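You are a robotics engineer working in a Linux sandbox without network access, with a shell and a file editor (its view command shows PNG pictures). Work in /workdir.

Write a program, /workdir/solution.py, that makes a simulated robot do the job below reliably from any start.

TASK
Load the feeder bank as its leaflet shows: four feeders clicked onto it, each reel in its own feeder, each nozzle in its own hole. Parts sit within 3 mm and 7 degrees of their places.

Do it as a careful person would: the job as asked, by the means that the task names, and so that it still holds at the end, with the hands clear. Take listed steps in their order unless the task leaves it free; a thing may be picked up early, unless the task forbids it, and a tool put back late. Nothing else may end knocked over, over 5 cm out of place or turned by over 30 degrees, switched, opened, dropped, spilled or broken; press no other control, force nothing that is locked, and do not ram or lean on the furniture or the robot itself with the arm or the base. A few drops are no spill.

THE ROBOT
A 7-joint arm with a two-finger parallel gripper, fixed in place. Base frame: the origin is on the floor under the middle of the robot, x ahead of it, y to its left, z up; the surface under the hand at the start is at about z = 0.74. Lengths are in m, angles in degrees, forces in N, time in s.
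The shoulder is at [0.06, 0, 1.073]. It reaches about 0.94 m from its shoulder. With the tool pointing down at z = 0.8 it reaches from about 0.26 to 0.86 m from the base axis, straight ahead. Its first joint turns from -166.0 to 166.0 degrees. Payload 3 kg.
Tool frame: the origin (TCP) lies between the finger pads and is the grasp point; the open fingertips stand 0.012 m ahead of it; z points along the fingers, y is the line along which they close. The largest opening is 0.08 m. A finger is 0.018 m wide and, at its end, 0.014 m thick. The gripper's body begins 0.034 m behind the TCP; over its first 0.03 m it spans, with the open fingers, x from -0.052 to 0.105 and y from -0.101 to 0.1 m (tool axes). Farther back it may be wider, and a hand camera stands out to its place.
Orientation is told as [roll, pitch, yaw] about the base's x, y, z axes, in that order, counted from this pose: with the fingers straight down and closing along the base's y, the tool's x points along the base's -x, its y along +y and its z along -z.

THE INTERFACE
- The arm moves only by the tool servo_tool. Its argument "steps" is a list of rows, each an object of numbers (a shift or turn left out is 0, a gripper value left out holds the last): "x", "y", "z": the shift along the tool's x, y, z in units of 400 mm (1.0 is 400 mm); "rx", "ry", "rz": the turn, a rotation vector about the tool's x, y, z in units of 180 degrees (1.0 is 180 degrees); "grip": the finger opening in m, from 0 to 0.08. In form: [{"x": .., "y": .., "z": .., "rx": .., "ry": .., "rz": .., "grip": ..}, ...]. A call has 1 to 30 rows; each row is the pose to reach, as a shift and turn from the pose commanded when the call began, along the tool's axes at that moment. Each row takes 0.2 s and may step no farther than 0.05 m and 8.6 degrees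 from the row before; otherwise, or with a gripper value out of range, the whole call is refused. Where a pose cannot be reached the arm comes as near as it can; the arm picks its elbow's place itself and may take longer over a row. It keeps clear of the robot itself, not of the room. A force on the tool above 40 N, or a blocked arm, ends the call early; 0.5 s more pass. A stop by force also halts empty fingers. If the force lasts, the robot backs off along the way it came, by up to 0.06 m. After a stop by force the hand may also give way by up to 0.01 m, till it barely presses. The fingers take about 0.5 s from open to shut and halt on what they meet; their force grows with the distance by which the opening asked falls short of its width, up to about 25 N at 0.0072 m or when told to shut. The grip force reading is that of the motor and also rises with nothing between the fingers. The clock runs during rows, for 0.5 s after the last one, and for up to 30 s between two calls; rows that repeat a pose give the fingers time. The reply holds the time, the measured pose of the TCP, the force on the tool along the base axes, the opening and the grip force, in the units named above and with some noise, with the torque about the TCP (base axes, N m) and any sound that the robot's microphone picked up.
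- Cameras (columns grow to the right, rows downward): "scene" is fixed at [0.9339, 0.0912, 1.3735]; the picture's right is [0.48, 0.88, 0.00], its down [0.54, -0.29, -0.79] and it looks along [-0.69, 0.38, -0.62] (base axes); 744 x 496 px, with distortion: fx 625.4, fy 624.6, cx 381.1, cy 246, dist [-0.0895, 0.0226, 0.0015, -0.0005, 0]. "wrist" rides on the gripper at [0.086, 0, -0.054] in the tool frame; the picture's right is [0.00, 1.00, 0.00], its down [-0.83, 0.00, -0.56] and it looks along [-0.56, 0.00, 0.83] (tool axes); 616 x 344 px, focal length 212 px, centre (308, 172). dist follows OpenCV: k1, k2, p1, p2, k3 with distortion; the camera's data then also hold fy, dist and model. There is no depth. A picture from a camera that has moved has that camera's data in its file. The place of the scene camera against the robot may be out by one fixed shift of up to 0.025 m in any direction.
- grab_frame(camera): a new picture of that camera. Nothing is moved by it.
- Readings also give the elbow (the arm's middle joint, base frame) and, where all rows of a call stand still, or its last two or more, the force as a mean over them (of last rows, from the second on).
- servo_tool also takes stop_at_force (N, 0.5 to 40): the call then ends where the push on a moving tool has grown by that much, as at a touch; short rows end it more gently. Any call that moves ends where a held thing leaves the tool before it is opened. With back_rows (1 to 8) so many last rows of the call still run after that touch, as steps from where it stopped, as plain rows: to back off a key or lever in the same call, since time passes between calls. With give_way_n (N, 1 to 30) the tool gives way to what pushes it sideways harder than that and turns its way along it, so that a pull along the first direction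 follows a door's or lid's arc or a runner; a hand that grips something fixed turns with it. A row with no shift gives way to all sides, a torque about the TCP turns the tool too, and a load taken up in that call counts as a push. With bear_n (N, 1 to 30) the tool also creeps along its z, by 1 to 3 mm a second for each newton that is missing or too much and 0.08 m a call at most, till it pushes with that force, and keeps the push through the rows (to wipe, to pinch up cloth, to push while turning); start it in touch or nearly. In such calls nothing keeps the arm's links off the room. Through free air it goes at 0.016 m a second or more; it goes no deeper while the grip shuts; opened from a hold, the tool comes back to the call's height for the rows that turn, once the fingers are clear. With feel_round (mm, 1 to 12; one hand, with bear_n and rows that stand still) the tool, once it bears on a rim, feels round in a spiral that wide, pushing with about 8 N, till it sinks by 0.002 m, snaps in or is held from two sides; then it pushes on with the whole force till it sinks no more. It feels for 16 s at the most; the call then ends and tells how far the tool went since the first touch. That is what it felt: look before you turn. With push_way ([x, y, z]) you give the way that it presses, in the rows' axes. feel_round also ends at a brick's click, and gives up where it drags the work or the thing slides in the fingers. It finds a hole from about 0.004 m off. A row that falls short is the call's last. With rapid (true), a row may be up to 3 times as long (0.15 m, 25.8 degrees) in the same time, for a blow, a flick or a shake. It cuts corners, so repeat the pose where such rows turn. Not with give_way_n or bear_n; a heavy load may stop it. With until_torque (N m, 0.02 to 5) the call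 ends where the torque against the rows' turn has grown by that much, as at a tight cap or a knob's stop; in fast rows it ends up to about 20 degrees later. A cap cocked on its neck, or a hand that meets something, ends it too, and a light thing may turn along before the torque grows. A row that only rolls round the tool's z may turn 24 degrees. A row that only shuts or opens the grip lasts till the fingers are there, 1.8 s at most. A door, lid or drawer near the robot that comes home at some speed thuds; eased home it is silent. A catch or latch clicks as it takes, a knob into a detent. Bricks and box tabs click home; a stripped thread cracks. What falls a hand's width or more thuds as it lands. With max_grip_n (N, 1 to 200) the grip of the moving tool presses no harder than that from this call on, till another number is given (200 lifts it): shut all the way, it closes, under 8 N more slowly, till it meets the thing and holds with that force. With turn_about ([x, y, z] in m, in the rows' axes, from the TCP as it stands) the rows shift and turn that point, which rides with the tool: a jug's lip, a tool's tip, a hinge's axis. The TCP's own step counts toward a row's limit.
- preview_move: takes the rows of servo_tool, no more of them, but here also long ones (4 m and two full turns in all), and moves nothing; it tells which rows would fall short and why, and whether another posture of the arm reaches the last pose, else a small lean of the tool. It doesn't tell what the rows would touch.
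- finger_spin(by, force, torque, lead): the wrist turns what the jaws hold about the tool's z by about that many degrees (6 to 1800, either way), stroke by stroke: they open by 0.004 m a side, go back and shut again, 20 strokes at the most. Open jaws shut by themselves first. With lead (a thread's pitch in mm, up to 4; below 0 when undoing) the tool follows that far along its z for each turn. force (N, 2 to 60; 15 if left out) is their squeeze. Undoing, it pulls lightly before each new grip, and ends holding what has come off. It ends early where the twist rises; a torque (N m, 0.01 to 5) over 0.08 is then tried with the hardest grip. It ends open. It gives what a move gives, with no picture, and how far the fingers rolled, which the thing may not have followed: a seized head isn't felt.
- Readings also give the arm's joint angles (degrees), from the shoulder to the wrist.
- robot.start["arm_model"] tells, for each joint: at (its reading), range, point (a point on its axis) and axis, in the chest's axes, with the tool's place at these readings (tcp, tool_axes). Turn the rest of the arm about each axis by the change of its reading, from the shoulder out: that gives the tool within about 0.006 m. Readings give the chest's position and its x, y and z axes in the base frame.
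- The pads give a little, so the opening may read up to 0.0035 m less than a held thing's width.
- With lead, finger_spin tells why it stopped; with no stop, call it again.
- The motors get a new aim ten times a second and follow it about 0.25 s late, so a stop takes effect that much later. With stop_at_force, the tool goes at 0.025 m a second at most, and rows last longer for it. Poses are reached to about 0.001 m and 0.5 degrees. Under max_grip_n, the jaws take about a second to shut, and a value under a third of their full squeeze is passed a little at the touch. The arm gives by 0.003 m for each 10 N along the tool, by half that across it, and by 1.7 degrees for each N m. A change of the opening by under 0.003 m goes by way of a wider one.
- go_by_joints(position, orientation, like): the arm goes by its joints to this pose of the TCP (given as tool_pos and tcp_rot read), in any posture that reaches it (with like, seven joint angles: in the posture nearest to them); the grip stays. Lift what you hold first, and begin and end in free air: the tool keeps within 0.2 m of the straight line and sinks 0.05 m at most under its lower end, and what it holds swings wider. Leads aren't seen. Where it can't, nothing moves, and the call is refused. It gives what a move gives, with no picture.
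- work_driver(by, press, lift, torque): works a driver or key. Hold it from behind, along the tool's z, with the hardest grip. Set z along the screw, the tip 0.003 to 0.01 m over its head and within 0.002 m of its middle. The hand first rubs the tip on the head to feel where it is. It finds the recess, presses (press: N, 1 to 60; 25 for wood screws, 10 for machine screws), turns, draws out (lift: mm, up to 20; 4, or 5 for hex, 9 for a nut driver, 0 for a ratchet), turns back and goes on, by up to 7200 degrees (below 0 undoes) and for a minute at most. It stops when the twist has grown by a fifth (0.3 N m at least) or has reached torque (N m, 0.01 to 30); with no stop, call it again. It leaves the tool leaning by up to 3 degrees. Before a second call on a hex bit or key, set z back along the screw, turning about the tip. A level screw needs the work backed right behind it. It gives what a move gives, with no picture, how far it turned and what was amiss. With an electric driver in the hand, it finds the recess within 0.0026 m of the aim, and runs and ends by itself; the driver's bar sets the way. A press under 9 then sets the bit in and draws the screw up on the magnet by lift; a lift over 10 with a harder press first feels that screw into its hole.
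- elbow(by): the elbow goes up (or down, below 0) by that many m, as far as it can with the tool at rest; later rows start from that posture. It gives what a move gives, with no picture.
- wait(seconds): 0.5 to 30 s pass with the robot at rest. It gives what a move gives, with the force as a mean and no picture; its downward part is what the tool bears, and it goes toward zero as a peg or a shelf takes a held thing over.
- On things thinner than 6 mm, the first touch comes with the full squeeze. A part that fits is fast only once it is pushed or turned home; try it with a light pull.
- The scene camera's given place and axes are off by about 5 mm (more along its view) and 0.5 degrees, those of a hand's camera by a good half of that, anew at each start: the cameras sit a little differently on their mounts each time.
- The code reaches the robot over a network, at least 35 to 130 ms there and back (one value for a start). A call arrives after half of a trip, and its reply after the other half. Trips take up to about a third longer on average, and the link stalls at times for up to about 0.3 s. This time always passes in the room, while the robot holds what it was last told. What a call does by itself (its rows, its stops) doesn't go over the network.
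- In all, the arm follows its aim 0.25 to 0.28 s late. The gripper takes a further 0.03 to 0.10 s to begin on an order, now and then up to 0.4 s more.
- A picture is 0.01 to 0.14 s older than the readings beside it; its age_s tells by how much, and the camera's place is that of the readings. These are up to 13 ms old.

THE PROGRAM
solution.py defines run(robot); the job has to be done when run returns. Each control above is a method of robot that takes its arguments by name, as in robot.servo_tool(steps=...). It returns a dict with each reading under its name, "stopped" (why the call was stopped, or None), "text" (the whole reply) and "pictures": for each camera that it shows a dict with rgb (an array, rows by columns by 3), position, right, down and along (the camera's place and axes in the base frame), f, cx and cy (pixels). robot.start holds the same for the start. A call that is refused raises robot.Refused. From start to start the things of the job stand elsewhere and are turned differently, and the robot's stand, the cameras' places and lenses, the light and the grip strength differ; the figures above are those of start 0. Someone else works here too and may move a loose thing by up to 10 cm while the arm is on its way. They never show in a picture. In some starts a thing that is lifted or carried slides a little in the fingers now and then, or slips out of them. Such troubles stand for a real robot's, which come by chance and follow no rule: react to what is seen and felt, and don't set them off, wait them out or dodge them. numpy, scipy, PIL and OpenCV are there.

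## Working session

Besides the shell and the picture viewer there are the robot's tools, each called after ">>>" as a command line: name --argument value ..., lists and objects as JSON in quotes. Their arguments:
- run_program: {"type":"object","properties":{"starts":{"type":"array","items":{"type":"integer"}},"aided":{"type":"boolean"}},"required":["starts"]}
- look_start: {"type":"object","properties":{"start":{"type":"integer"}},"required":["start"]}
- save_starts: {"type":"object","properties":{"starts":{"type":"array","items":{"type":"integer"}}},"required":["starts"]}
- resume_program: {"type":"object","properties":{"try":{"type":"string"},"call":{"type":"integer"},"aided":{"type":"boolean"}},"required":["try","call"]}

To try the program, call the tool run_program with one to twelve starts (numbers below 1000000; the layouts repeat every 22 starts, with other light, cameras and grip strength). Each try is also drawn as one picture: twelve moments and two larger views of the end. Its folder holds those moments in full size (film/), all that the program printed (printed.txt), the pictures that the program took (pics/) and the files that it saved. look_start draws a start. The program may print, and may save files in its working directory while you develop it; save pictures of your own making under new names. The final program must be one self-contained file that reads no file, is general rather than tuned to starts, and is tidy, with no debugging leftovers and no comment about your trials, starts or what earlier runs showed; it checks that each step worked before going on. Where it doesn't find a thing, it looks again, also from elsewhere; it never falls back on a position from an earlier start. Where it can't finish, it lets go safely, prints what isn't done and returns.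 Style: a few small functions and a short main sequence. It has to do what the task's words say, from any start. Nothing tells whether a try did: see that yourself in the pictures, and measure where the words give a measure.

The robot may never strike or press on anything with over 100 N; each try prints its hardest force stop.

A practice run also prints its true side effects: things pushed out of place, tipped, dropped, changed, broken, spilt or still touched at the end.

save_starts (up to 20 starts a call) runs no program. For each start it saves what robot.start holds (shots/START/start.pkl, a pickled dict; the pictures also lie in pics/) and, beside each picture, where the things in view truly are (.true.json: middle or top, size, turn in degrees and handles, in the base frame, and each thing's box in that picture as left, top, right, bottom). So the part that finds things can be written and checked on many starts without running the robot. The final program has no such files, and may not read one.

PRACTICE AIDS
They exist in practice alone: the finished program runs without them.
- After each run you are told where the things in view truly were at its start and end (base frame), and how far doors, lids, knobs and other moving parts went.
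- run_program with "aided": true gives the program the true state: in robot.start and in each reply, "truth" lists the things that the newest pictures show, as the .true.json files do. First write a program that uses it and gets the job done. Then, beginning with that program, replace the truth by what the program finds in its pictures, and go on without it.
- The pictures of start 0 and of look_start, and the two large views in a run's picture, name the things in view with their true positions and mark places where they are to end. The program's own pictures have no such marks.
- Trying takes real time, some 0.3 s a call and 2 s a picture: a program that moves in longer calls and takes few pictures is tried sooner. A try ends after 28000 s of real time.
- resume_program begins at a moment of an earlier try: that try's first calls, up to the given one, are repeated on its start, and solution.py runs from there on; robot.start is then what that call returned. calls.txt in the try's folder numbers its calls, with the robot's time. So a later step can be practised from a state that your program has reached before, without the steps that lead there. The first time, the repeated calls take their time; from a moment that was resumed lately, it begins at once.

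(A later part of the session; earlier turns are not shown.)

View /workdir/v.png

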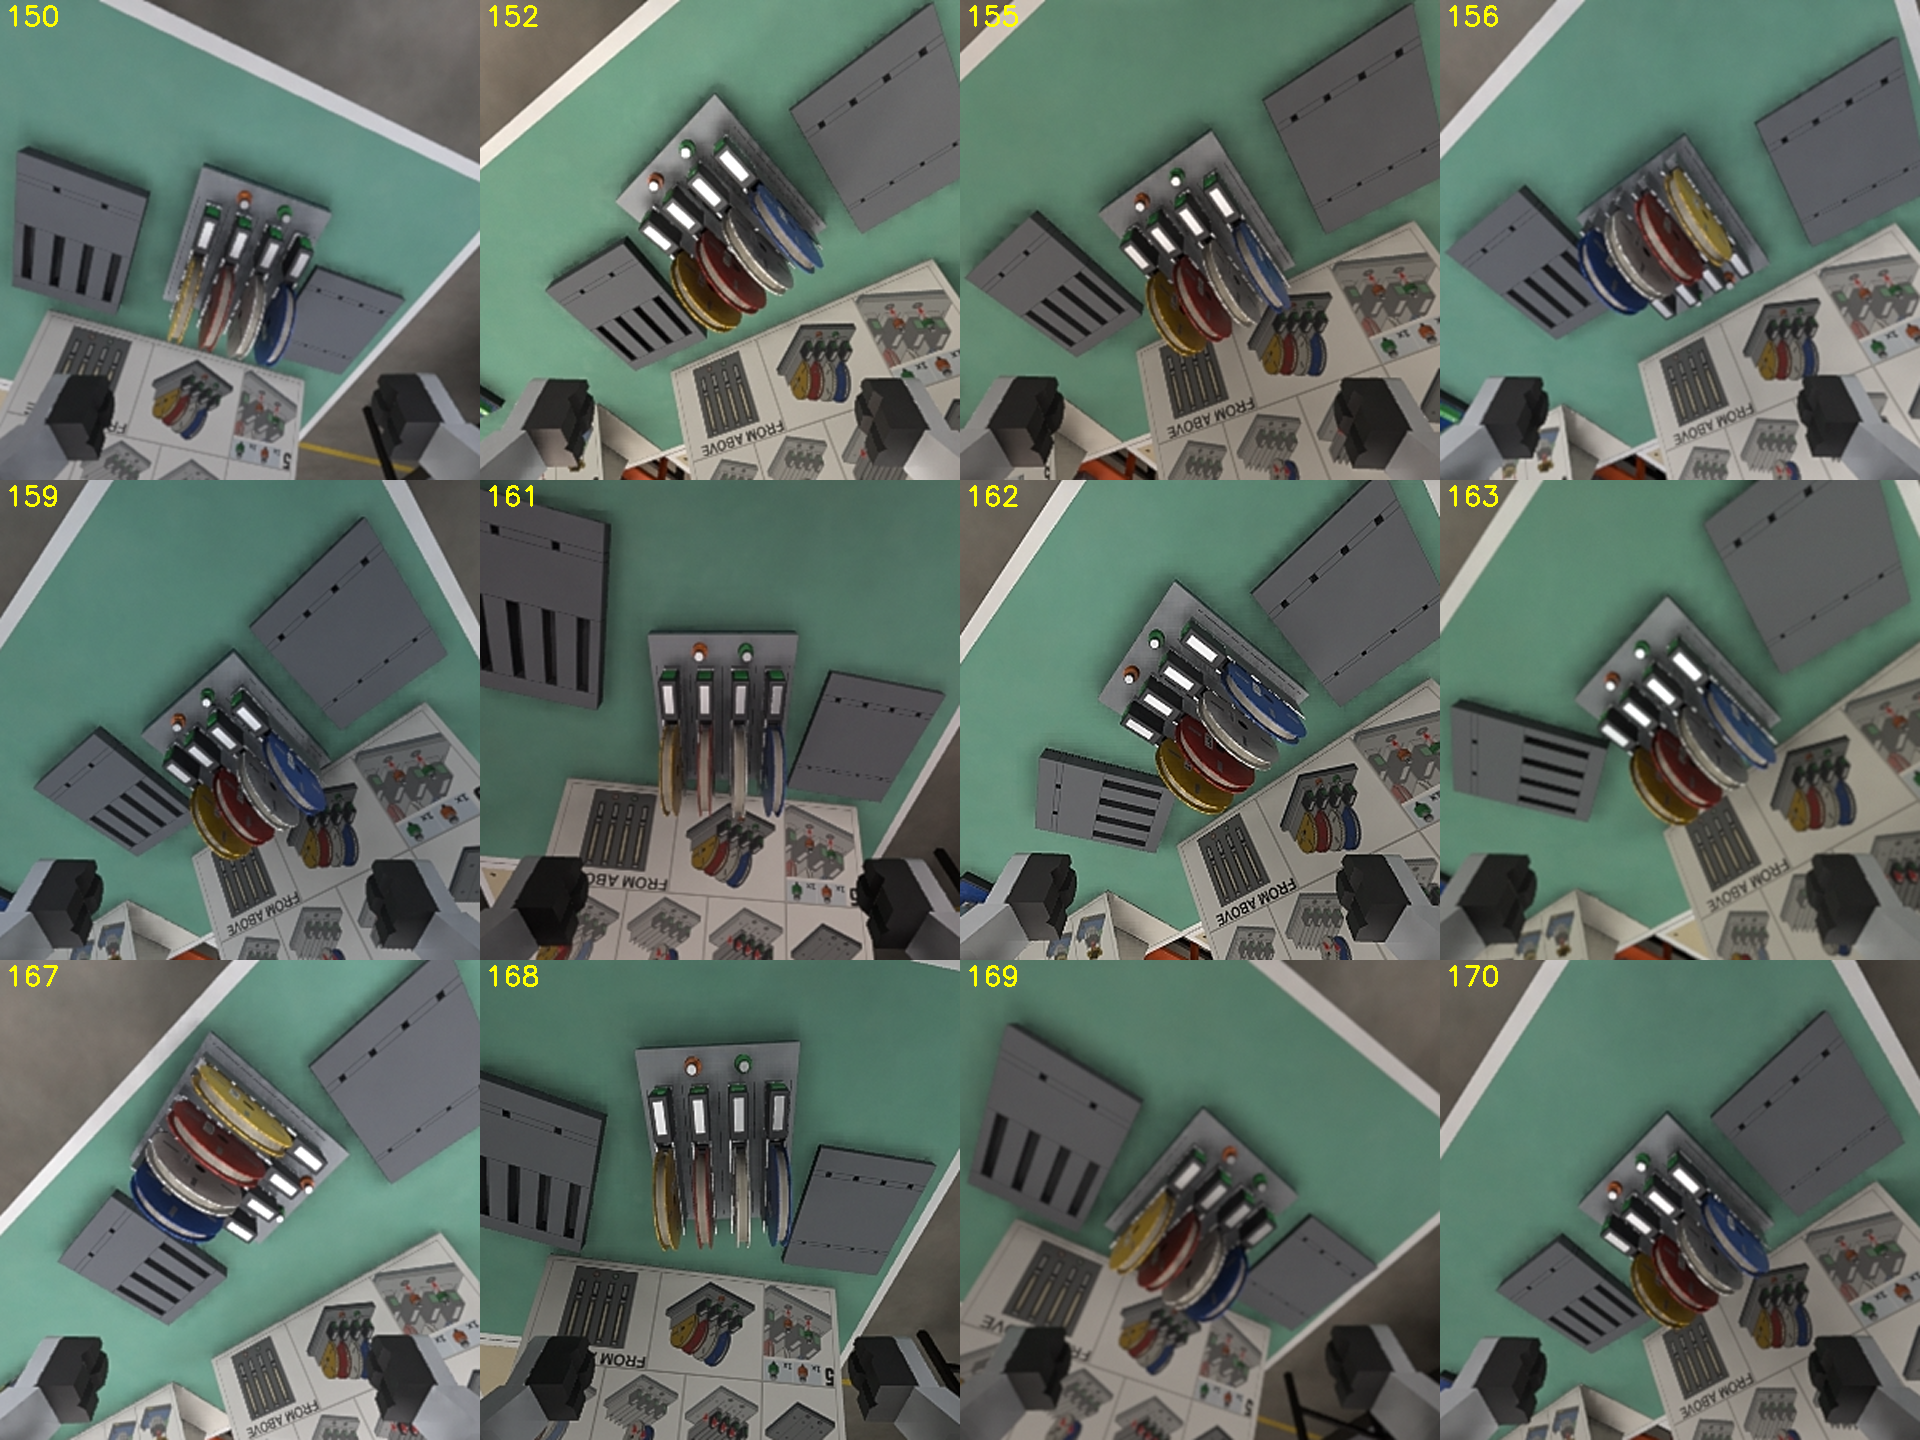

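>>> run_program --starts '[171,172,173,174,175,176,177,178,179,180,181,182]'

```text
start 171: the program ran to its end; ended at 886 s after 766 calls; force stops 0; side effects: none; picture: runs/070_start171/film.png
truly, at the start (base frame, m): feeder bank middle [0.361, 0.531, 0.751], turned -9.0 degrees; mini reel middle [0.589, 0.596, 0.793], turned -2.0 degrees; mini reel middle [0.521, 0.598, 0.793], turned -2.0 degrees; mini reel middle [0.623, 0.595, 0.793], turned -2.0 degrees; mini reel middle [0.555, 0.597, 0.793], turned -2.0 degrees; placer nozzle middle [0.335, 0.678, 0.756], turned 153.0 degrees; placer nozzle middle [0.686, 0.552, 0.756], turned 154.0 degrees; tape feeder middle [0.112, 0.601, 0.772], turned -2.0 degrees; tape feeder middle [0.146, 0.6, 0.772], turned -2.0 degrees; tape feeder middle [0.18, 0.599, 0.772], turned -2.0 degrees; tape feeder middle [0.214, 0.598, 0.772], turned -2.0 degrees; feeder stand middle [0.163, 0.599, 0.746], turned -2.0 degrees; feeder bank leaflet middle [0.365, 0.799, 0.873], turned 0.0 degrees
truly, at the end (base frame, m): feeder bank middle [0.361, 0.531, 0.751], turned -9.0 degrees; mini reel middle [0.313, 0.572, 0.824], turned -9.0 degrees; mini reel middle [0.348, 0.566, 0.824], turned -9.0 degrees; mini reel middle [0.384, 0.561, 0.824], turned -9.0 degrees; mini reel middle [0.419, 0.555, 0.824], turned -9.0 degrees; placer nozzle middle [0.326, 0.457, 0.768], turned 37.0 degrees; placer nozzle middle [0.373, 0.449, 0.768], turned -11.0 degrees; tape feeder middle [0.381, 0.541, 0.781], turned -9.0 degrees; tape feeder middle [0.416, 0.536, 0.781], turned -9.0 degrees; tape feeder middle [0.309, 0.552, 0.781], turned -9.0 degrees; tape feeder middle [0.345, 0.546, 0.781], turned -9.0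 degrees; reel stand middle [0.571, 0.565, 0.751], turned -2.0 degrees; thumb nut middle [0.934, 0.555, 0.83], turned 0.0 degrees
Looking again: the orange nozzle is not between the fingers.
Looking again: the orange nozzle is not where it should be.
Looking again: the orange nozzle is not where it should be.
The bank is loaded.

start 172: the program ran to its end; ended at 671 s after 628 calls; force stops 0; side effects: none; picture: runs/070_start172/film.png
truly, at the start (base frame, m): feeder bank middle [0.256, 0.606, 0.751], turned -43.0 degrees; mini reel middle [0.469, 0.518, 0.793], turned -45.0 degrees; mini reel middle [0.421, 0.566, 0.793], turned -45.0 degrees; mini reel middle [0.493, 0.494, 0.793], turned -45.0 degrees; mini reel middle [0.445, 0.542, 0.793], turned -45.0 degrees; placer nozzle middle [0.321, 0.751, 0.756], turned -176.0 degrees; placer nozzle middle [0.577, 0.445, 0.756], turned 45.0 degrees; tape feeder middle [0.055, 0.79, 0.749], turned -25.0 degrees; tape feeder middle [0.17, 0.785, 0.772], turned -45.0 degrees; tape feeder middle [0.194, 0.761, 0.772], turned -45.0 degrees; tape feeder middle [0.218, 0.737, 0.772], turned -45.0 degrees; reel stand middle [0.435, 0.508, 0.751], turned -45.0 degrees
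truly, at the end (base frame, m): feeder bank middle [0.256, 0.606, 0.751], turned -43.0 degrees; mini reel middle [0.242, 0.669, 0.824], turned -43.0 degrees; mini reel middle [0.265, 0.643, 0.824], turned -43.0 degrees; mini reel middle [0.292, 0.618, 0.824], turned -43.0 degrees; mini reel middle [0.319, 0.593, 0.824], turned -43.0 degrees; placer nozzle middle [0.185, 0.565, 0.768], turned 137.0 degrees; placer nozzle middle [0.22, 0.532, 0.768], turned 92.0 degrees; tape feeder middle [0.252, 0.628, 0.781], turned -43.0 degrees; tape feeder middle [0.305, 0.579, 0.781], turned -43.0 degrees; tape feeder middle [0.278, 0.603, 0.781], turned -43.0 degrees; tape feeder middle [0.226, 0.652, 0.781], turned -43.0 degrees; reel stand middle [0.435, 0.508, 0.751], turned -45.0 degrees; feeder bank leaflet middle [0.469, 0.802, 0.873], turned -45.0 degrees
The bank is loaded.

start 173: the program ran to its end; ended at 458 s after 455 calls; force stops 0; side effects: none; picture: runs/070_start173/film.png
truly, at the start (base frame, m): feeder bank middle [0.615, 0.11, 0.751], turned -44.0 degrees; mini reel middle [0.799, 0.001, 0.793], turned -48.0 degrees; mini reel middle [0.753, 0.051, 0.793], turned -48.0 degrees; mini reel middle [0.822, -0.024, 0.793], turned -48.0 degrees; mini reel middle [0.776, 0.026, 0.793], turned -48.0 degrees; placer nozzle middle [0.809, -0.124, 0.756], turned -166.0 degrees; placer nozzle middle [0.539, -0.026, 0.756], turned -48.0 degrees; tape feeder middle [0.469, 0.295, 0.772], turned -41.0 degrees; tape feeder middle [0.494, 0.273, 0.772], turned -41.0 degrees; tape feeder middle [0.52, 0.25, 0.772], turned -41.0 degrees; tape feeder middle [0.545, 0.228, 0.772], turned -41.0 degrees; feeder stand middle [0.507, 0.262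, 0.746], turned -41.0 degrees; reel stand middle [0.765, -0.008, 0.751], turned -48.0 degrees; feeder bank leaflet middle [0.791, 0.263, 0.873], turned -45.0 degrees
truly, at the end (base frame, m): feeder bank middle [0.614, 0.109, 0.751], turned -44.0 degrees; mini reel middle [0.599, 0.171, 0.824], turned -44.0 degrees; mini reel middle [0.624, 0.146, 0.824], turned -44.0 degrees; mini reel middle [0.65, 0.121, 0.824], turned -44.0 degrees; mini reel middle [0.677, 0.096, 0.824], turned -44.0 degrees; placer nozzle middle [0.543, 0.069, 0.768], turned -76.0 degrees; placer nozzle middle [0.578, 0.036, 0.768], turned -47.0 degrees; tape feeder middle [0.663, 0.082, 0.781], turned -44.0 degrees; tape feeder middle [0.584, 0.156, 0.781], turned -43.0 degrees; tape feeder middle [0.61, 0.131, 0.781], turned -44.0 degrees; tape feeder middle [0.636, 0.106, 0.781], turned -44.0 degrees; reel stand middle [0.765, -0.008, 0.751], turned -48.0 degrees; feeder bank leaflet middle [0.791, 0.263, 0.873], turned -45.0 degrees
The bank is loaded.

start 174: the program ran to its end; ended at 1262 s after 614 calls; force stops 0; side effects: wj feeder0 on the floor; picture: runs/070_start174/film.png
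truly, at the start (base frame, m): feeder bank middle [0.316, 0.505, 0.751], turned 11.0 degrees; mini reel middle [0.524, 0.595, 0.793], turned -1.0 degrees; mini reel middle [0.456, 0.596, 0.793], turned -1.0 degrees; mini reel middle [0.558, 0.595, 0.793], turned -1.0 degrees; mini reel middle [0.49, 0.595, 0.793], turned -1.0 degrees; placer nozzle middle [0.469, 0.677, 0.756], turned 130.0 degrees; placer nozzle middle [0.605, 0.498, 0.756], turned -94.0 degrees; tape feeder middle [0.075, 0.525, 0.772], turned 5.0 degrees; tape feeder middle [0.109, 0.528, 0.772], turned 5.0 degrees; tape feeder middle [0.143, 0.53, 0.772], turned 5.0 degrees; tape feeder middle [0.12, 0.684, 0.749], turned -158.0 degrees; feeder stand middle [0.126, 0.529, 0.746], turned 5.0 degrees
truly, at the end (base frame, m): feeder bank middle [0.316, 0.505, 0.751], turned 11.0 degrees; mini reel middle [0.524, 0.595, 0.793], turned -1.0 degrees; mini reel middle [0.456, 0.596, 0.793], turned -1.0 degrees; mini reel middle [0.558, 0.595, 0.793], turned -1.0 degrees; mini reel middle [0.49, 0.595, 0.793], turned -1.0 degrees; placer nozzle middle [0.469, 0.677, 0.756], turned 130.0 degrees; placer nozzle middle [0.605, 0.498, 0.756], turned -94.0 degrees; tape feeder middle [0.26, 0.507, 0.781], turned 11.0 degrees; tape feeder middle [0.331, 0.521, 0.781], turned 11.0 degrees; tape feeder middle [0.295, 0.514, 0.782], turned 11.0 degrees; reel stand middle [0.507, 0.564, 0.751], turned -1.0 degrees
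Looking again: the feeder is not where it should be.
Looking again: the feeder is not between the fingers.
Looking again: no feeder can be taken to its place.
Looking again: no feeder can be taken to its place.
Looking again: no feeder can be taken to its place.
Looking again: no feeder can be taken to its place.
Not in place: feeder, white reel, blue reel, yellow reel, red reel, green nozzle, orange nozzle.

start 175: the program ran to its end; ended at 557 s after 509 calls; force stops 0; side effects: none; picture: runs/070_start175/film.png
truly, at the start (base frame, m): feeder bank middle [0.475, 0.483, 0.751], turned 0.0 degrees; mini reel middle [0.665, 0.498, 0.793], turned 0.0 degrees; mini reel middle [0.597, 0.498, 0.793], turned 0.0 degrees; mini reel middle [0.699, 0.498, 0.793], turned 0.0 degrees; mini reel middle [0.631, 0.498, 0.793], turned 0.0 degrees; placer nozzle middle [0.735, 0.411, 0.756], turned -15.0 degrees; placer nozzle middle [0.629, 0.365, 0.756], turned -101.0 degrees; tape feeder middle [0.366, 0.301, 0.749], turned 61.0 degrees; tape feeder middle [0.289, 0.49, 0.772], turned 2.0 degrees; tape feeder middle [0.323, 0.491, 0.772], turned 2.0 degrees; tape feeder middle [0.357, 0.492, 0.772], turned 2.0 degrees; reel stand middle [0.648, 0.467, 0.751], turned 0.0 degrees
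truly, at the end (base frame, m): feeder bank middle [0.475, 0.482, 0.751], turned 0.0 degrees; mini reel middle [0.421, 0.515, 0.824], turned 0.0 degrees; mini reel middle [0.457, 0.515, 0.824], turned 0.0 degrees; mini reel middle [0.493, 0.515, 0.824], turned 0.0 degrees; mini reel middle [0.529, 0.515, 0.824], turned 0.0 degrees; placer nozzle middle [0.451, 0.402, 0.768], turned -89.0 degrees; placer nozzle middle [0.499, 0.403, 0.768], turned -101.0 degrees; tape feeder middle [0.457, 0.495, 0.781], turned 0.0 degrees; tape feeder middle [0.421, 0.495, 0.781], turned 0.0 degrees; tape feeder middle [0.493, 0.495, 0.781], turned 0.0 degrees; tape feeder middle [0.529, 0.494, 0.781], turned 0.0 degrees; reel stand middle [0.648, 0.467, 0.751], turned 0.0 degrees
The bank is loaded.

start 176: the program ran to its end; ended at 529 s after 499 calls; force stops 0; side effects: none; picture: runs/070_start176/film.png
truly, at the start (base frame, m): feeder bank middle [0.365, 0.507, 0.751], turned 0.0 degrees; mini reel middle [0.594, 0.543, 0.793], turned 8.0 degrees; mini reel middle [0.527, 0.534, 0.793], turned 8.0 degrees; mini reel middle [0.628, 0.547, 0.793], turned 8.0 degrees; mini reel middle [0.561, 0.538, 0.793], turned 8.0 degrees; placer nozzle middle [0.603, 0.408, 0.756], turned 84.0 degrees; placer nozzle middle [0.326, 0.628, 0.756], turned 79.0 degrees; tape feeder middle [0.148, 0.395, 0.772], turned -1.0 degrees; tape feeder middle [0.182, 0.394, 0.772], turned -1.0 degrees; tape feeder middle [0.216, 0.394, 0.772], turned -1.0 degrees; tape feeder middle [0.25, 0.393, 0.772], turned -1.0 degrees; feeder stand middle [0.199, 0.394, 0.746], turned -1.0 degrees; feeder bank leaflet middle [0.365, 0.749, 0.873], turned 0.0 degrees
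truly, at the end (base frame, m): feeder bank middle [0.365, 0.507, 0.751], turned 0.0 degrees; mini reel middle [0.311, 0.54, 0.824], turned 0.0 degrees; mini reel middle [0.347, 0.54, 0.824], turned 0.0 degrees; mini reel middle [0.383, 0.54, 0.824], turned 0.0 degrees; mini reel middle [0.419, 0.54, 0.824], turned 0.0 degrees; placer nozzle middle [0.341, 0.428, 0.768], turned 83.0 degrees; placer nozzle middle [0.389, 0.428, 0.768], turned -101.0 degrees; tape feeder middle [0.383, 0.52, 0.781], turned 0.0 degrees; tape feeder middle [0.347, 0.52, 0.781], turned 0.0 degrees; tape feeder middle [0.419, 0.519, 0.781], turned 0.0 degrees; tape feeder middle [0.311, 0.52, 0.781], turned 0.0 degrees; reel stand middle [0.582, 0.509, 0.751], turned 8.0 degrees
The bank is loaded.

start 177: the program ran to its end; ended at 802 s after 689 calls; force stops 1, the hardest at 40 N; side effects: none; picture: runs/070_start177/film.png
truly, at the start (base frame, m): feeder bank middle [0.612, 0.143, 0.751], turned -42.0 degrees; mini reel middle [0.77, -0.011, 0.793], turned -39.0 degrees; mini reel middle [0.717, 0.031, 0.793], turned -39.0 degrees; mini reel middle [0.797, -0.033, 0.793], turned -39.0 degrees; mini reel middle [0.744, 0.01, 0.793], turned -39.0 degrees; placer nozzle middle [0.859, 0.04, 0.756], turned -168.0 degrees; placer nozzle middle [0.578, -0.054, 0.756], turned 102.0 degrees; tape feeder middle [0.429, 0.314, 0.772], turned -45.0 degrees; tape feeder middle [0.363, 0.16, 0.749], turned -143.0 degrees; tape feeder middle [0.477, 0.266, 0.772], turned -45.0 degrees; tape feeder middle [0.502, 0.03, 0.749], turned -117.0 degrees; feeder stand middle [0.465, 0.278, 0.746], turned -45.0 degrees; feeder bank leaflet middle [0.752, 0.307, 0.873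], turned -45.0 degrees
truly, at the end (base frame, m): feeder bank middle [0.612, 0.143, 0.751], turned -42.0 degrees; mini reel middle [0.594, 0.204, 0.824], turned -42.0 degrees; mini reel middle [0.621, 0.179, 0.824], turned -42.0 degrees; mini reel middle [0.648, 0.155, 0.824], turned -42.0 degrees; mini reel middle [0.675, 0.131, 0.824], turned -42.0 degrees; placer nozzle middle [0.541, 0.101, 0.768], turned 167.0 degrees; placer nozzle middle [0.576, 0.069, 0.768], turned 97.0 degrees; tape feeder middle [0.661, 0.117, 0.781], turned -42.0 degrees; tape feeder middle [0.607, 0.165, 0.781], turned -42.0 degrees; tape feeder middle [0.581, 0.189, 0.781], turned -42.0 degrees; tape feeder middle [0.634, 0.141, 0.781], turned -42.0 degrees; reel stand middle [0.738, -0.025, 0.751], turned -39.0 degrees; feeder bank leaflet middle [0.752, 0.307, 0.873], turned -45.0 degrees; feeder stand middle [0.465, 0.278, 0.746], turned -45.0 degrees
Looking again: the orange nozzle is not between the fingers.
Looking again: the arm was stopped on its way.
The bank is loaded.

start 178: the program ran to its end; ended at 652 s after 617 calls; force stops 0; side effects: none; picture: runs/070_start178/film.png
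truly, at the start (base frame, m): feeder bank middle [0.38, 0.504, 0.751], turned 178.0 degrees; mini reel middle [0.572, 0.466, 0.793], turned -2.0 degrees; mini reel middle [0.504, 0.469, 0.793], turned -2.0 degrees; mini reel middle [0.606, 0.465, 0.793], turned -2.0 degrees; mini reel middle [0.538, 0.468, 0.793], turned -2.0 degrees; placer nozzle middle [0.271, 0.481, 0.756], turned 18.0 degrees; placer nozzle middle [0.68, 0.559, 0.756], turned -74.0 degrees; tape feeder middle [0.124, 0.544, 0.772], turned -5.0 degrees; tape feeder middle [0.208, 0.341, 0.749], turned -64.0 degrees; tape feeder middle [0.192, 0.538, 0.772], turned -5.0 degrees; tape feeder middle [0.225, 0.535, 0.772], turned -5.0 degrees
truly, at the end (base frame, m): feeder bank middle [0.379, 0.504, 0.751], turned 179.0 degrees; mini reel middle [0.433, 0.466, 0.824], turned -2.0 degrees; mini reel middle [0.396, 0.467, 0.824], turned -2.0 degrees; mini reel middle [0.361, 0.468, 0.824], turned -2.0 degrees; mini reel middle [0.325, 0.469, 0.824], turned -2.0 degrees; placer nozzle middle [0.406, 0.582, 0.768], turned 13.0 degrees; placer nozzle middle [0.358, 0.584, 0.768], turned 134.0 degrees; tape feeder middle [0.361, 0.492, 0.781], turned 179.0 degrees; tape feeder middle [0.397, 0.491, 0.781], turned 179.0 degrees; tape feeder middle [0.433, 0.49, 0.781], turned 179.0 degrees; tape feeder middle [0.325, 0.493, 0.781], turned 178.0 degrees; reel stand middle [0.553, 0.436, 0.751], turned -2.0 degrees; thumb nut middle [0.934, 0.505, 0.83], turned 0.0 degrees; finger guard middle [0.97, 0.505, 0.818], turned 0.0 degrees
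The bank is loaded.

start 179: the program ran to its end; ended at 510 s after 486 calls; force stops 0; side effects: none; picture: runs/070_start179/film.png
truly, at the start (base frame, m): feeder bank middle [0.627, 0.027, 0.751], turned -44.0 degrees; mini reel middle [0.787, -0.083, 0.793], turned -45.0 degrees; mini reel middle [0.739, -0.035, 0.793], turned -45.0 degrees; mini reel middle [0.811, -0.107, 0.793], turned -45.0 degrees; mini reel middle [0.763, -0.059, 0.793], turned -45.0 degrees; placer nozzle middle [0.64, -0.166, 0.756], turned 99.0 degrees; placer nozzle middle [0.794, 0.023, 0.756], turned 112.0 degrees; tape feeder middle [0.406, 0.173, 0.772], turned -50.0 degrees; tape feeder middle [0.428, 0.147, 0.772], turned -50.0 degrees; tape feeder middle [0.45, 0.121, 0.772], turned -50.0 degrees; tape feeder middle [0.472, 0.095, 0.772], turned -50.0 degrees; feeder stand middle [0.439, 0.134, 0.746], turned -50.0 degrees; feeder bank leaflet middle [0.788, 0.201, 0.873], turned -45.0 degrees
truly, at the end (base frame, m): feeder bank middle [0.626, 0.028, 0.751], turned -44.0 degrees; mini reel middle [0.611, 0.089, 0.824], turned -44.0 degrees; mini reel middle [0.636, 0.064, 0.824], turned -44.0 degrees; mini reel middle [0.662, 0.039, 0.824], turned -44.0 degrees; mini reel middle [0.689, 0.014, 0.824], turned -44.0 degrees; placer nozzle middle [0.554, -0.013, 0.768], turned -169.0 degrees; placer nozzle middle [0.589, -0.046, 0.768], turned 129.0 degrees; tape feeder middle [0.674, -0.001, 0.781], turned -44.0 degrees; tape feeder middle [0.597, 0.074, 0.781], turned -44.0 degrees; tape feeder middle [0.622, 0.049, 0.781], turned -44.0 degrees; tape feeder middle [0.648, 0.024, 0.781], turned -44.0 degrees; reel stand middle [0.753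, -0.093, 0.751], turned -45.0 degrees; thumb nut middle [1.018, -0.374, 0.83], turned -45.0 degrees
The bank is loaded.

start 180: the program ran to its end; ended at 555 s after 511 calls; force stops 0; side effects: none; picture: runs/070_start180/film.png
truly, at the start (base frame, m): feeder bank middle [0.403, 0.452, 0.751], turned 127.0 degrees; mini reel middle [0.61, 0.377, 0.793], turned -45.0 degrees; mini reel middle [0.562, 0.425, 0.793], turned -45.0 degrees; mini reel middle [0.634, 0.353, 0.793], turned -45.0 degrees; mini reel middle [0.586, 0.401, 0.793], turned -45.0 degrees; placer nozzle middle [0.559, 0.227, 0.756], turned -5.0 degrees; placer nozzle middle [0.692, 0.367, 0.756], turned 140.0 degrees; tape feeder middle [0.278, 0.675, 0.772], turned -43.0 degrees; tape feeder middle [0.303, 0.652, 0.772], turned -43.0 degrees; tape feeder middle [0.327, 0.628, 0.772], turned -43.0 degrees; tape feeder middle [0.352, 0.605, 0.772], turned -43.0 degrees; feeder stand middle [0.315, 0.64, 0.746], turned -43.0 degrees; feeder bank leaflet middle [0.621, 0.623, 0.873], turned -43.0 degrees; reel stand middle [0.576, 0.367, 0.751], turned -45.0 degrees
truly, at the end (base frame, m): feeder bank middle [0.404, 0.451, 0.751], turned 127.0 degrees; mini reel middle [0.407, 0.387, 0.824], turned -53.0 degrees; mini reel middle [0.385, 0.415, 0.824], turned -53.0 degrees; mini reel middle [0.363, 0.444, 0.824], turned -53.0 degrees; mini reel middle [0.342, 0.473, 0.824], turned -53.0 degrees; placer nozzle middle [0.481, 0.48, 0.768], turned 91.0 degrees; placer nozzle middle [0.453, 0.518, 0.768], turned -106.0 degrees; tape feeder middle [0.361, 0.486, 0.781], turned 127.0 degrees; tape feeder middle [0.426, 0.4, 0.781], turned 127.0 degrees;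 tape feeder middle [0.383, 0.458, 0.781], turned 127.0 degrees; tape feeder middle [0.404, 0.429, 0.781], turned 127.0 degrees; reel stand middle [0.576, 0.367, 0.751], turned -45.0 degrees; feeder bank leaflet middle [0.621, 0.623, 0.873], turned -43.0 degrees; thumb nut middle [0.841, 0.086, 0.83], turned -45.0 degrees
The bank is loaded.

start 181: the program ran to its end; ended at 552 s after 511 calls; force stops 0; side effects: none; picture: runs/070_start181/film.png
truly, at the start (base frame, m): feeder bank middle [0.461, 0.49, 0.751], turned -2.0 degrees; mini reel middle [0.666, 0.471, 0.793], turned -3.0 degrees; mini reel middle [0.598, 0.475, 0.793], turned -3.0 degrees; mini reel middle [0.7, 0.469, 0.793], turned -3.0 degrees; mini reel middle [0.632, 0.473, 0.793], turned -3.0 degrees; placer nozzle middle [0.556, 0.305, 0.756], turned -151.0 degrees; placer nozzle middle [0.766, 0.497, 0.756], turned 139.0 degrees; tape feeder middle [0.194, 0.306, 0.749], turned -56.0 degrees; tape feeder middle [0.265, 0.476, 0.772], turned 0.0 degrees; tape feeder middle [0.299, 0.477, 0.772], turned 0.0 degrees; tape feeder middle [0.333, 0.477, 0.772], turned 0.0 degrees
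truly, at the end (base frame, m): feeder bank middle [0.46, 0.489, 0.751], turned -1.0 degrees; mini reel middle [0.408, 0.524, 0.824], turned -2.0 degrees; mini reel middle [0.443, 0.523, 0.824], turned -1.0 degrees; mini reel middle [0.479, 0.522, 0.824], turned -2.0 degrees; mini reel middle [0.516, 0.521, 0.824], turned -2.0 degrees; placer nozzle middle [0.435, 0.411, 0.768], turned 163.0 degrees; placer nozzle middle [0.483, 0.41, 0.768], turned -163.0 degrees; tape feeder middle [0.443, 0.503, 0.781], turned -2.0 degrees; tape feeder middle [0.479, 0.502, 0.781], turned -2.0 degrees; tape feeder middle [0.407, 0.504, 0.781], turned -2.0 degrees; tape feeder middle [0.515, 0.501, 0.781], turned -2.0 degrees; reel stand middle [0.647, 0.441, 0.751], turned -3.0 degrees
The bank is loaded.

start 182: the program ran to its end; ended at 522 s after 501 calls; force stops 0; side effects: none; picture: runs/070_start182/film.png
truly, at the start (base frame, m): feeder bank middle [0.366, 0.469, 0.751], turned 8.0 degrees; mini reel middle [0.568, 0.563, 0.793], turned -4.0 degrees; mini reel middle [0.5, 0.567, 0.793], turned -4.0 degrees; mini reel middle [0.602, 0.56, 0.793], turned -4.0 degrees; mini reel middle [0.534, 0.565, 0.793], turned -4.0 degrees; placer nozzle middle [0.348, 0.624, 0.756], turned -71.0 degrees; placer nozzle middle [0.481, 0.408, 0.756], turned 177.0 degrees; tape feeder middle [0.111, 0.539, 0.772], turned 2.0 degrees; tape feeder middle [0.145, 0.54, 0.772], turned 2.0 degrees; tape feeder middle [0.179, 0.541, 0.772], turned 2.0 degrees; tape feeder middle [0.213, 0.542, 0.772], turned 2.0 degrees
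truly, at the end (base frame, m): feeder bank middle [0.366, 0.468, 0.751], turned 9.0 degrees; mini reel middle [0.308, 0.493, 0.824], turned 8.0 degrees; mini reel middle [0.343, 0.498, 0.824], turned 8.0 degrees; mini reel middle [0.379, 0.504, 0.824], turned 8.0 degrees; mini reel middle [0.415, 0.509, 0.824], turned 8.0 degrees; placer nozzle middle [0.354, 0.387, 0.768], turned 163.0 degrees; placer nozzle middle [0.402, 0.394, 0.768], turned 142.0 degrees; tape feeder middle [0.382, 0.484, 0.781], turned 9.0 degrees; tape feeder middle [0.311, 0.473, 0.781], turned 9.0 degrees; tape feeder middle [0.417, 0.489, 0.781], turned 8.0 degrees; tape feeder middle [0.346, 0.478, 0.781], turned 8.0 degrees; reel stand middle [0.549, 0.533, 0.751], turned -4.0 degrees
The bank is loaded.
```

View /workdir/runs/070_start174/film.png

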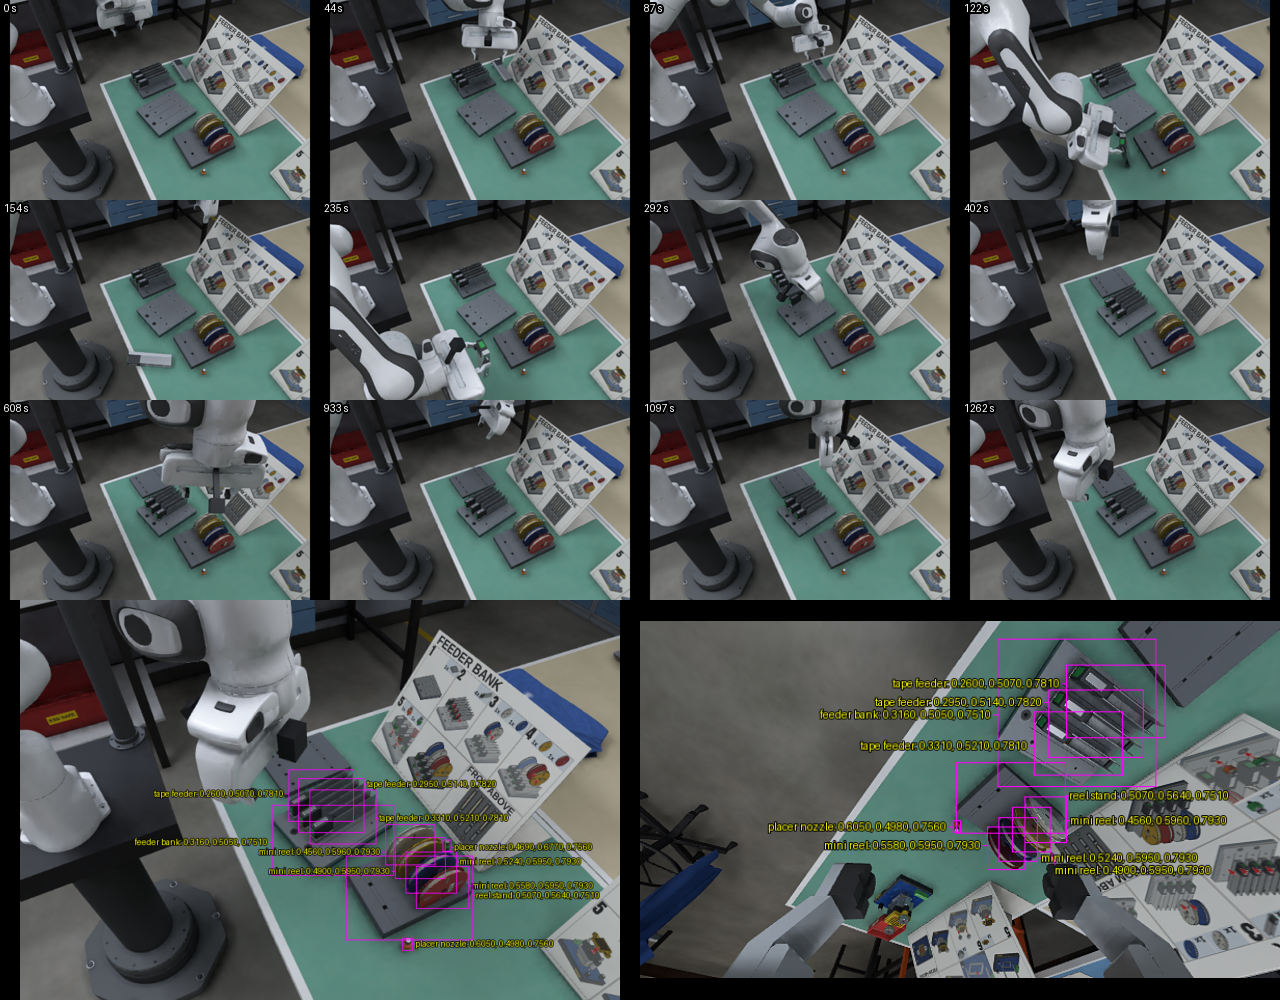

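```bash
cd /workdir; wc -l runs/070_start174/calls.txt; head -5 runs/070_start174/calls.txt; cat runs/070_start174/printed.txt; ls runs/070_start174/pics | grep png | tr '\n' ' '; echo; cat lg.sh; cat build.sh; ls dev; cat dev/trace.py
```

```text
614 runs/070_start174/calls.txt
1 1.0 s servo_tool
2 2.1 s go_by_joints
3 3.8 s go_by_joints
4 5.5 s go_by_joints
5 6.3 s go_by_joints
Looking again: the feeder is not where it should be.
Looking again: the feeder is not between the fingers.
Looking again: no feeder can be taken to its place.
Looking again: no feeder can be taken to its place.
Looking again: no feeder can be taken to its place.
Looking again: no feeder can be taken to its place.
Not in place: feeder, white reel, blue reel, yellow reel, red reel, green nozzle, orange nozzle.
000_scene.png 000_wrist.png 008_wrist.png 012_wrist.png 014_wrist.png 016_wrist.png 024_wrist.png 026_wrist.png 028_wrist.png 031_wrist.png 038_wrist.png 045_wrist.png 055_wrist.png 079_wrist.png 102_wrist.png 111_wrist.png 113_wrist.png 116_wrist.png 123_wrist.png 125_wrist.png 127_wrist.png 130_wrist.png 136_wrist.png 143_wrist.png 149_wrist.png 156_wrist.png 175_wrist.png 195_wrist.png 210_wrist.png 230_wrist.png 248_wrist.png 251_wrist.png 267_wrist.png 284_wrist.png 287_wrist.png 303_wrist.png 319_wrist.png 323_wrist.png 340_wrist.png 343_wrist.png 345_wrist.png 351_wrist.png 353_wrist.png 355_wrist.png 359_wrist.png 365_wrist.png 371_wrist.png 376_wrist.png 384_wrist.png 386_wrist.png 388_wrist.png 393_wrist.png 395_wrist.png 397_wrist.png 401_wrist.png 403_wrist.png 405_wrist.png 411_wrist.png 413_wrist.png 415_wrist.png 423_wrist.png 425_wrist.png 427_wrist.png 433_wrist.png 435_wrist.png 437_wrist.png 441_wrist.png 447_wrist.png 453_wrist.png 458_wrist.png 466_wrist.png 468_wrist.png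 470_wrist.png 475_wrist.png 477_wrist.png 479_wrist.png 483_wrist.png 485_wrist.png 487_wrist.png 493_wrist.png 495_wrist.png 497_wrist.png 505_wrist.png 507_wrist.png 509_wrist.png 515_wrist.png 517_wrist.png 519_wrist.png 523_wrist.png 529_wrist.png 535_wrist.png 540_wrist.png 548_wrist.png 550_wrist.png 552_wrist.png 557_wrist.png 559_wrist.png 561_wrist.png 565_wrist.png 567_wrist.png 569_wrist.png 575_wrist.png 577_wrist.png 579_wrist.png 587_wrist.png 589_wrist.png 591_wrist.png 597_wrist.png 599_wrist.png 601_wrist.png 605_wrist.png 611_wrist.png 617_wrist.png 622_wrist.png 630_wrist.png 632_wrist.png 634_wrist.png 639_wrist.png 641_wrist.png 643_wrist.png 646_wrist.png 648_wrist.png 650_wrist.png 657_wrist.png 659_wrist.png 661_wrist.png 
# compact log: sh lg.sh RUN [pattern to drop]
sed -e 's/stopped in row \([0-9]*\): the force on the tool changed by as much as was asked.*/touch\1/' -e 's/ cpu[0-9]*$//' -e 's/  */ /g' runs/$1/log.txt | grep -v "${2:-XXXX}" | cut -c1-170
cd /workdir/dev; cat geo.py boxes.py kin.py arm.py shapes.py see.py scene.py plan.py job.py $1 > ../solution.py; python3 -m py_compile ../solution.py
arm.py
boxes.py
collect.py
d1.py
d2.py
d3.py
d4.py
e9.py
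exp1.py
exp10.py
exp11.py
exp12.py
exp13.py
exp14.py
exp15.py
exp2.py
exp3.py
exp4.py
exp5.py
exp6.py
exp7.py
exp8.py
explib.py
geo.py
job.py
kin.py
plan.py
scene.py
see.py
shapes.py
state.py
trace.py


# ---- development tracing (not part of the final program)
import pickle, time, traceback, functools
_log = open("log.txt", "w"); _st = {"t": 0, "n": 0, "truth": [], "snaps": []}
def _L(*a): print(f"{_st['n']:4d} {_st['t']:6.1f}", *a, file=_log, flush=True)
def _v(x, d=1): return "[" + " ".join(f"{v:.{d}f}" for v in np.ravel(x)) + "]"
def _p(P): return _v(P[:3, 3] * 1000) + f" yaw{heading(P[:3, 1]) - 90:.1f} up{_v(P[2, :3], 2)}"
def _true(thing):
    key = {"feeder": "tape feeder", "reel": "mini reel", "nozzle": "placer nozzle", "bank": "feeder bank"}.get(thing.kind, thing.name)
    c = apply(thing.pose, {"feeder": [0, 0, .019], "nozzle": [0, 0, .016], "bank": [0, 0, -.011]}.get(thing.kind, [0, 0, 0]))
    ts = [t for t in _st["truth"] if t["name"] == key]
    if not ts: return ""
    t = min(ts, key=lambda t: np.linalg.norm(t["centre"] - c))
    return f"TRUE{_v((t['centre'] - c) @ thing.pose[:3, :3] * 1000)} yaw{t['yaw']} tilt{t['tilt']}"
class _Spy:
    def __init__(s, r): s.r, s.start, s.Refused = r, r.start, r.Refused
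    def __getattr__(s, name):
        def call(**k):
            if name == "go_by_joints" and "drop" in _st:
                _span = 1.0 if np.hypot(*(k["position"] - _st["arm"].pose[:3, 3])[:2]) < 0.04 else 2.0; _st["drop"] -= _span
            if name == "go_by_joints" and _st.get("drop", 1) < 0:
                arm, share = _st["arm"], min(0.9, 1 + _st.pop("drop") / _span); joints = arm.joints + share * (np.array(k["like"]) - arm.joints); P = arm.chain.forward(joints)[0]
                s.r.go_by_joints(position=P[:3, 3].tolist(), orientation=Rotation.from_matrix((P @ DOWN)[:3, :3]).as_euler("xyz", degrees=True).tolist(), like=joints.tolist())
                way = (np.array(k["position"]) - P[:3, 3]) @ P[:3, :3]; way *= min(1, 0.08 / (1e-6 + np.linalg.norm(way))) / 0.4
                g = s.r.servo_tool(steps=[dict(zip("xyz", (way * j / 4).tolist()), grip=min(0.08, arm.opening + 0.012)) for j in range(1, 5)])
                _L("INJECTED DROP", arm.held.name, _v(np.array(g["tool_pos"]) * 1000, 0), re.findall("heard.*", g["text"]))
                s.r.wait(seconds=0.5); _st["n"] += 5
                s.r.servo_tool(steps=[{"grip": 0}]); return s.r.wait(seconds=0.5)
            _st["n"] += 1
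            try: g = getattr(s.r, name)(**k)
            except s.Refused as e: _L("REFUSED", name, str(e)[:200]); raise
            _st["t"] = g.get("t", _st["t"])
            if name == "grab_frame":
                if "heard" in g.get("text", "") or not _st["snaps"]: _L("FRAME", list(g), re.findall("heard.*", g.get("text", "")))
                _st["truth"] = g.get("truth", []); _st["pic"] = g["pictures"]["wrist"]; return g
            heard = re.findall("heard.*", g["text"]); F = np.linalg.norm(g["force"])
            off = np.abs(np.subtract(k["like"], g["joint angles"])).max() if "like" in k else 0
            if heard or g["stopped"] or F > 4.5 or "bear_n" in k or off > 12:
                _L("   .", name[:5], _v(np.array(g["tool_pos"]) * 1000), "F", _v(g["force"]), "w", g["gripper_width"], heard, re.sub("stopped in row (.*): the force on the tool changed by as much.*", r"touch\1", g["stopped"] or "")[:80], f"posture off {off:.0f}" if off > 12 else "")
            return g
        return call
def _wrap(owner, name, before=None, after=None):
    f = owner[name] if isinstance(owner, dict) else getattr(owner, name)
    def g(*a, **k):
        if before: before(*a, **k)
        try: r = f(*a, **k)
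        except Trouble as e:
            if not hasattr(e, "told"): e.told = 1; _L("TROUBLE", name, e, [x.name for x in traceback.extract_tb(e.__traceback__) if x.name != "g"])
            raise
        if after: after(r, *a, **k)
        return r
    owner.__setitem__(name, g) if isinstance(owner, dict) else setattr(owner, name, g)
def _move(tag):
    def f(scene, m):
        g = m.grasp.pose; H = m.thing.pose @ g; G = m.goal @ (m.grasp.then or m.grasp).pose
        _L(tag, m.thing.name, f"cost {m.cost:.1f} w{m.grasp.width * 1000:.0f} g{_v(g[:3, 3] * 1000, 0)} lean {np.degrees(np.arccos(min(1, -H[2, 2]))):.0f}/{np.degrees(np.arccos(min(1, -G[2, 2]))):.0f} to", _v(m.goal[:3, 3] * 1000, 0), f"cpu{time.process_time():.0f}")
    return f
_fit0 = fit
def fit(thing, views, *a, **k):
    P = thing.pose; r = _fit0(thing, views, *a, **k)
    if len(views) == 1:
        E = inv(P) @ thing.pose; _L("   fit", thing.name, "hand" if "frame" in k else "", f"{r:.2f}/{thing.in_view}", _v(E[:3, 3] * 1000), _v(rotvec(E)), _true(thing))
    return r
def _snapped(view, scene):
    _st["snaps"].append(dict(n=_st["n"], pic={k: v for k, v in _st["pic"].items() if k != "rgb"}, jpg=cv2.imencode(".png", _st["pic"]["rgb"])[1], hand=scene.arm.pose, opening=scene.arm.opening,
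        things=[(t.name, t.pose) for t in scene.things], truth=_st["truth"], mat=scene.mat, mount=scene.mount))
def _surveyed(r, scene):
    _L("SURVEY", len(scene.views), "views; missing", scene.missing(), "clutter", len(scene.clutter), f"cpu{time.process_time():.0f}", *[f"{t.name[:3]}{t.kind[0]}:{t.support:.2f}" for t in scene.things])
    odd = {str(t["centre"]): t for s in _st["snaps"][-6:] for t in s["truth"] if t["name"] in ("mini reel", "tape feeder", "placer nozzle") and t["tilt"] > 4}
    for t in odd.values(): _L("   odd", t["name"], t["centre"], t["yaw"], t["tilt"], t["foot_top_z"])
    pickle.dump(dict(things=[(t.name, t.pose) for t in scene.things], mat=scene.map.window("mat", 0, 0, 0).copy(), corner=scene.map.corner, clutter=scene.clutter, corners=scene.bench.corners,
        start={**scene.arm.robot.start, "pictures": {"wrist": {k: v for k, v in scene.arm.robot.start["pictures"]["wrist"].items() if k != "rgb"}}}), open(f"world{_st['n']:04d}.pkl", "wb"))
_wrap(globals(), "mount", _move("MOUNT")); _wrap(globals(), "set_aside", _move("ASIDE")); _wrap(globals(), "prop_up", _move("PROP")); _wrap(globals(), "push", _move("PUSH")); _wrap(globals(), "fill"); _wrap(globals(), "free_nozzles")
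_wrap(globals(), "secure", lambda s: s.arm.clicks != 4 and len(seated(s)) >= 4 and _L("SECURE clicks", s.arm.clicks, "done", len(seated(s))))
_wrap(globals(), "let_go", lambda s: _L("LET GO", s.arm.held and s.arm.held.name))
def _searched(r, scene, suspect):
    for t in scene.things:
        if t.name in CUES and (t.name == suspect.name or t.pose[2, 2] < .97) and t not in seated(scene).values(): _L("SEARCHED", t.name, f"{t.support:.2f}", _p(t.pose), _true(t), f"cpu{time.process_time():.0f}")
def _searching(scene, suspect):
    _L("SEARCH", suspect.name, _v(suspect.pose[:3, 3] * 1000, 0), "missing", scene.missing(), [f"{t.support:.2f}" for t in scene.named(suspect.name)], f"cpu{time.process_time():.0f}")
    pickle.dump(dict(things=[(t.name, t.pose, t.support) for t in scene.things], suspect=(suspect.name, suspect.pose)), open(f"search{_st['n']:04d}.pkl", "wb"))
_wrap(Scene, "search", _searching, _searched)
_wrap(Scene, "snap", None, _snapped); _wrap(Scene, "survey", None, _surveyed)
_wrap(Scene, "calibrate", None, lambda r, s: _L("mount", _v(s.mount[:3, 3] * 1000), _v(rotvec(s.mount), 2), "bank", _p(s.bank.pose), f"{s.bank.support:.2f}"))
_run = run
_picks = Counter(); _rng = np.random.default_rng(0)
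def _picked(r, scene, thing, grasp):
    _picks[thing.kind] += 1; _st["arm"] = scene.arm
    if (thing.kind, _picks[thing.kind]) in _st["drops"]: _st["drop"] = _st["drops"][thing.kind, _picks[thing.kind]]
_wrap(globals(), "pick", None, _picked); _wrap(globals(), "release", lambda *a: _st.pop("drop", 0))
def _resumed(scene, arm):
    scene.things = [Thing(n, np.array(P)) for n, P in STATE["things"]]; scene.bank = scene.named("bank")[0]
    scene.mount, scene.mat, scene.calibrated = np.array(STATE["mount"]), np.array(STATE["mat"]), True
    arm.clicks = sum(t.kind == "feeder" for t in seated(scene).values())
def run(robot):
    global _rng
    spy = _Spy(robot); _rng = np.random.default_rng(int(sum(robot.start["pictures"]["wrist"]["rgb"][::50, ::50].sum((0, 1)))) if robot.start.get("pictures") else 0)
    _st["drops"] = drops(_rng) if "drops" in globals() else {}
    if "STATE" in globals():
        spy.start = {**STATE["start"], **robot.start, "pictures": STATE["start"]["pictures"]}; _wrap(Scene, "__init__", None, lambda r, s, a: _resumed(s, a))
    try: (experiment if "experiment" in globals() else _run)(spy)
    finally: _L("END", f"cpu{time.process_time():.0f}"); pickle.dump(_st["snaps"], open("snaps.pkl", "wb"))
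```

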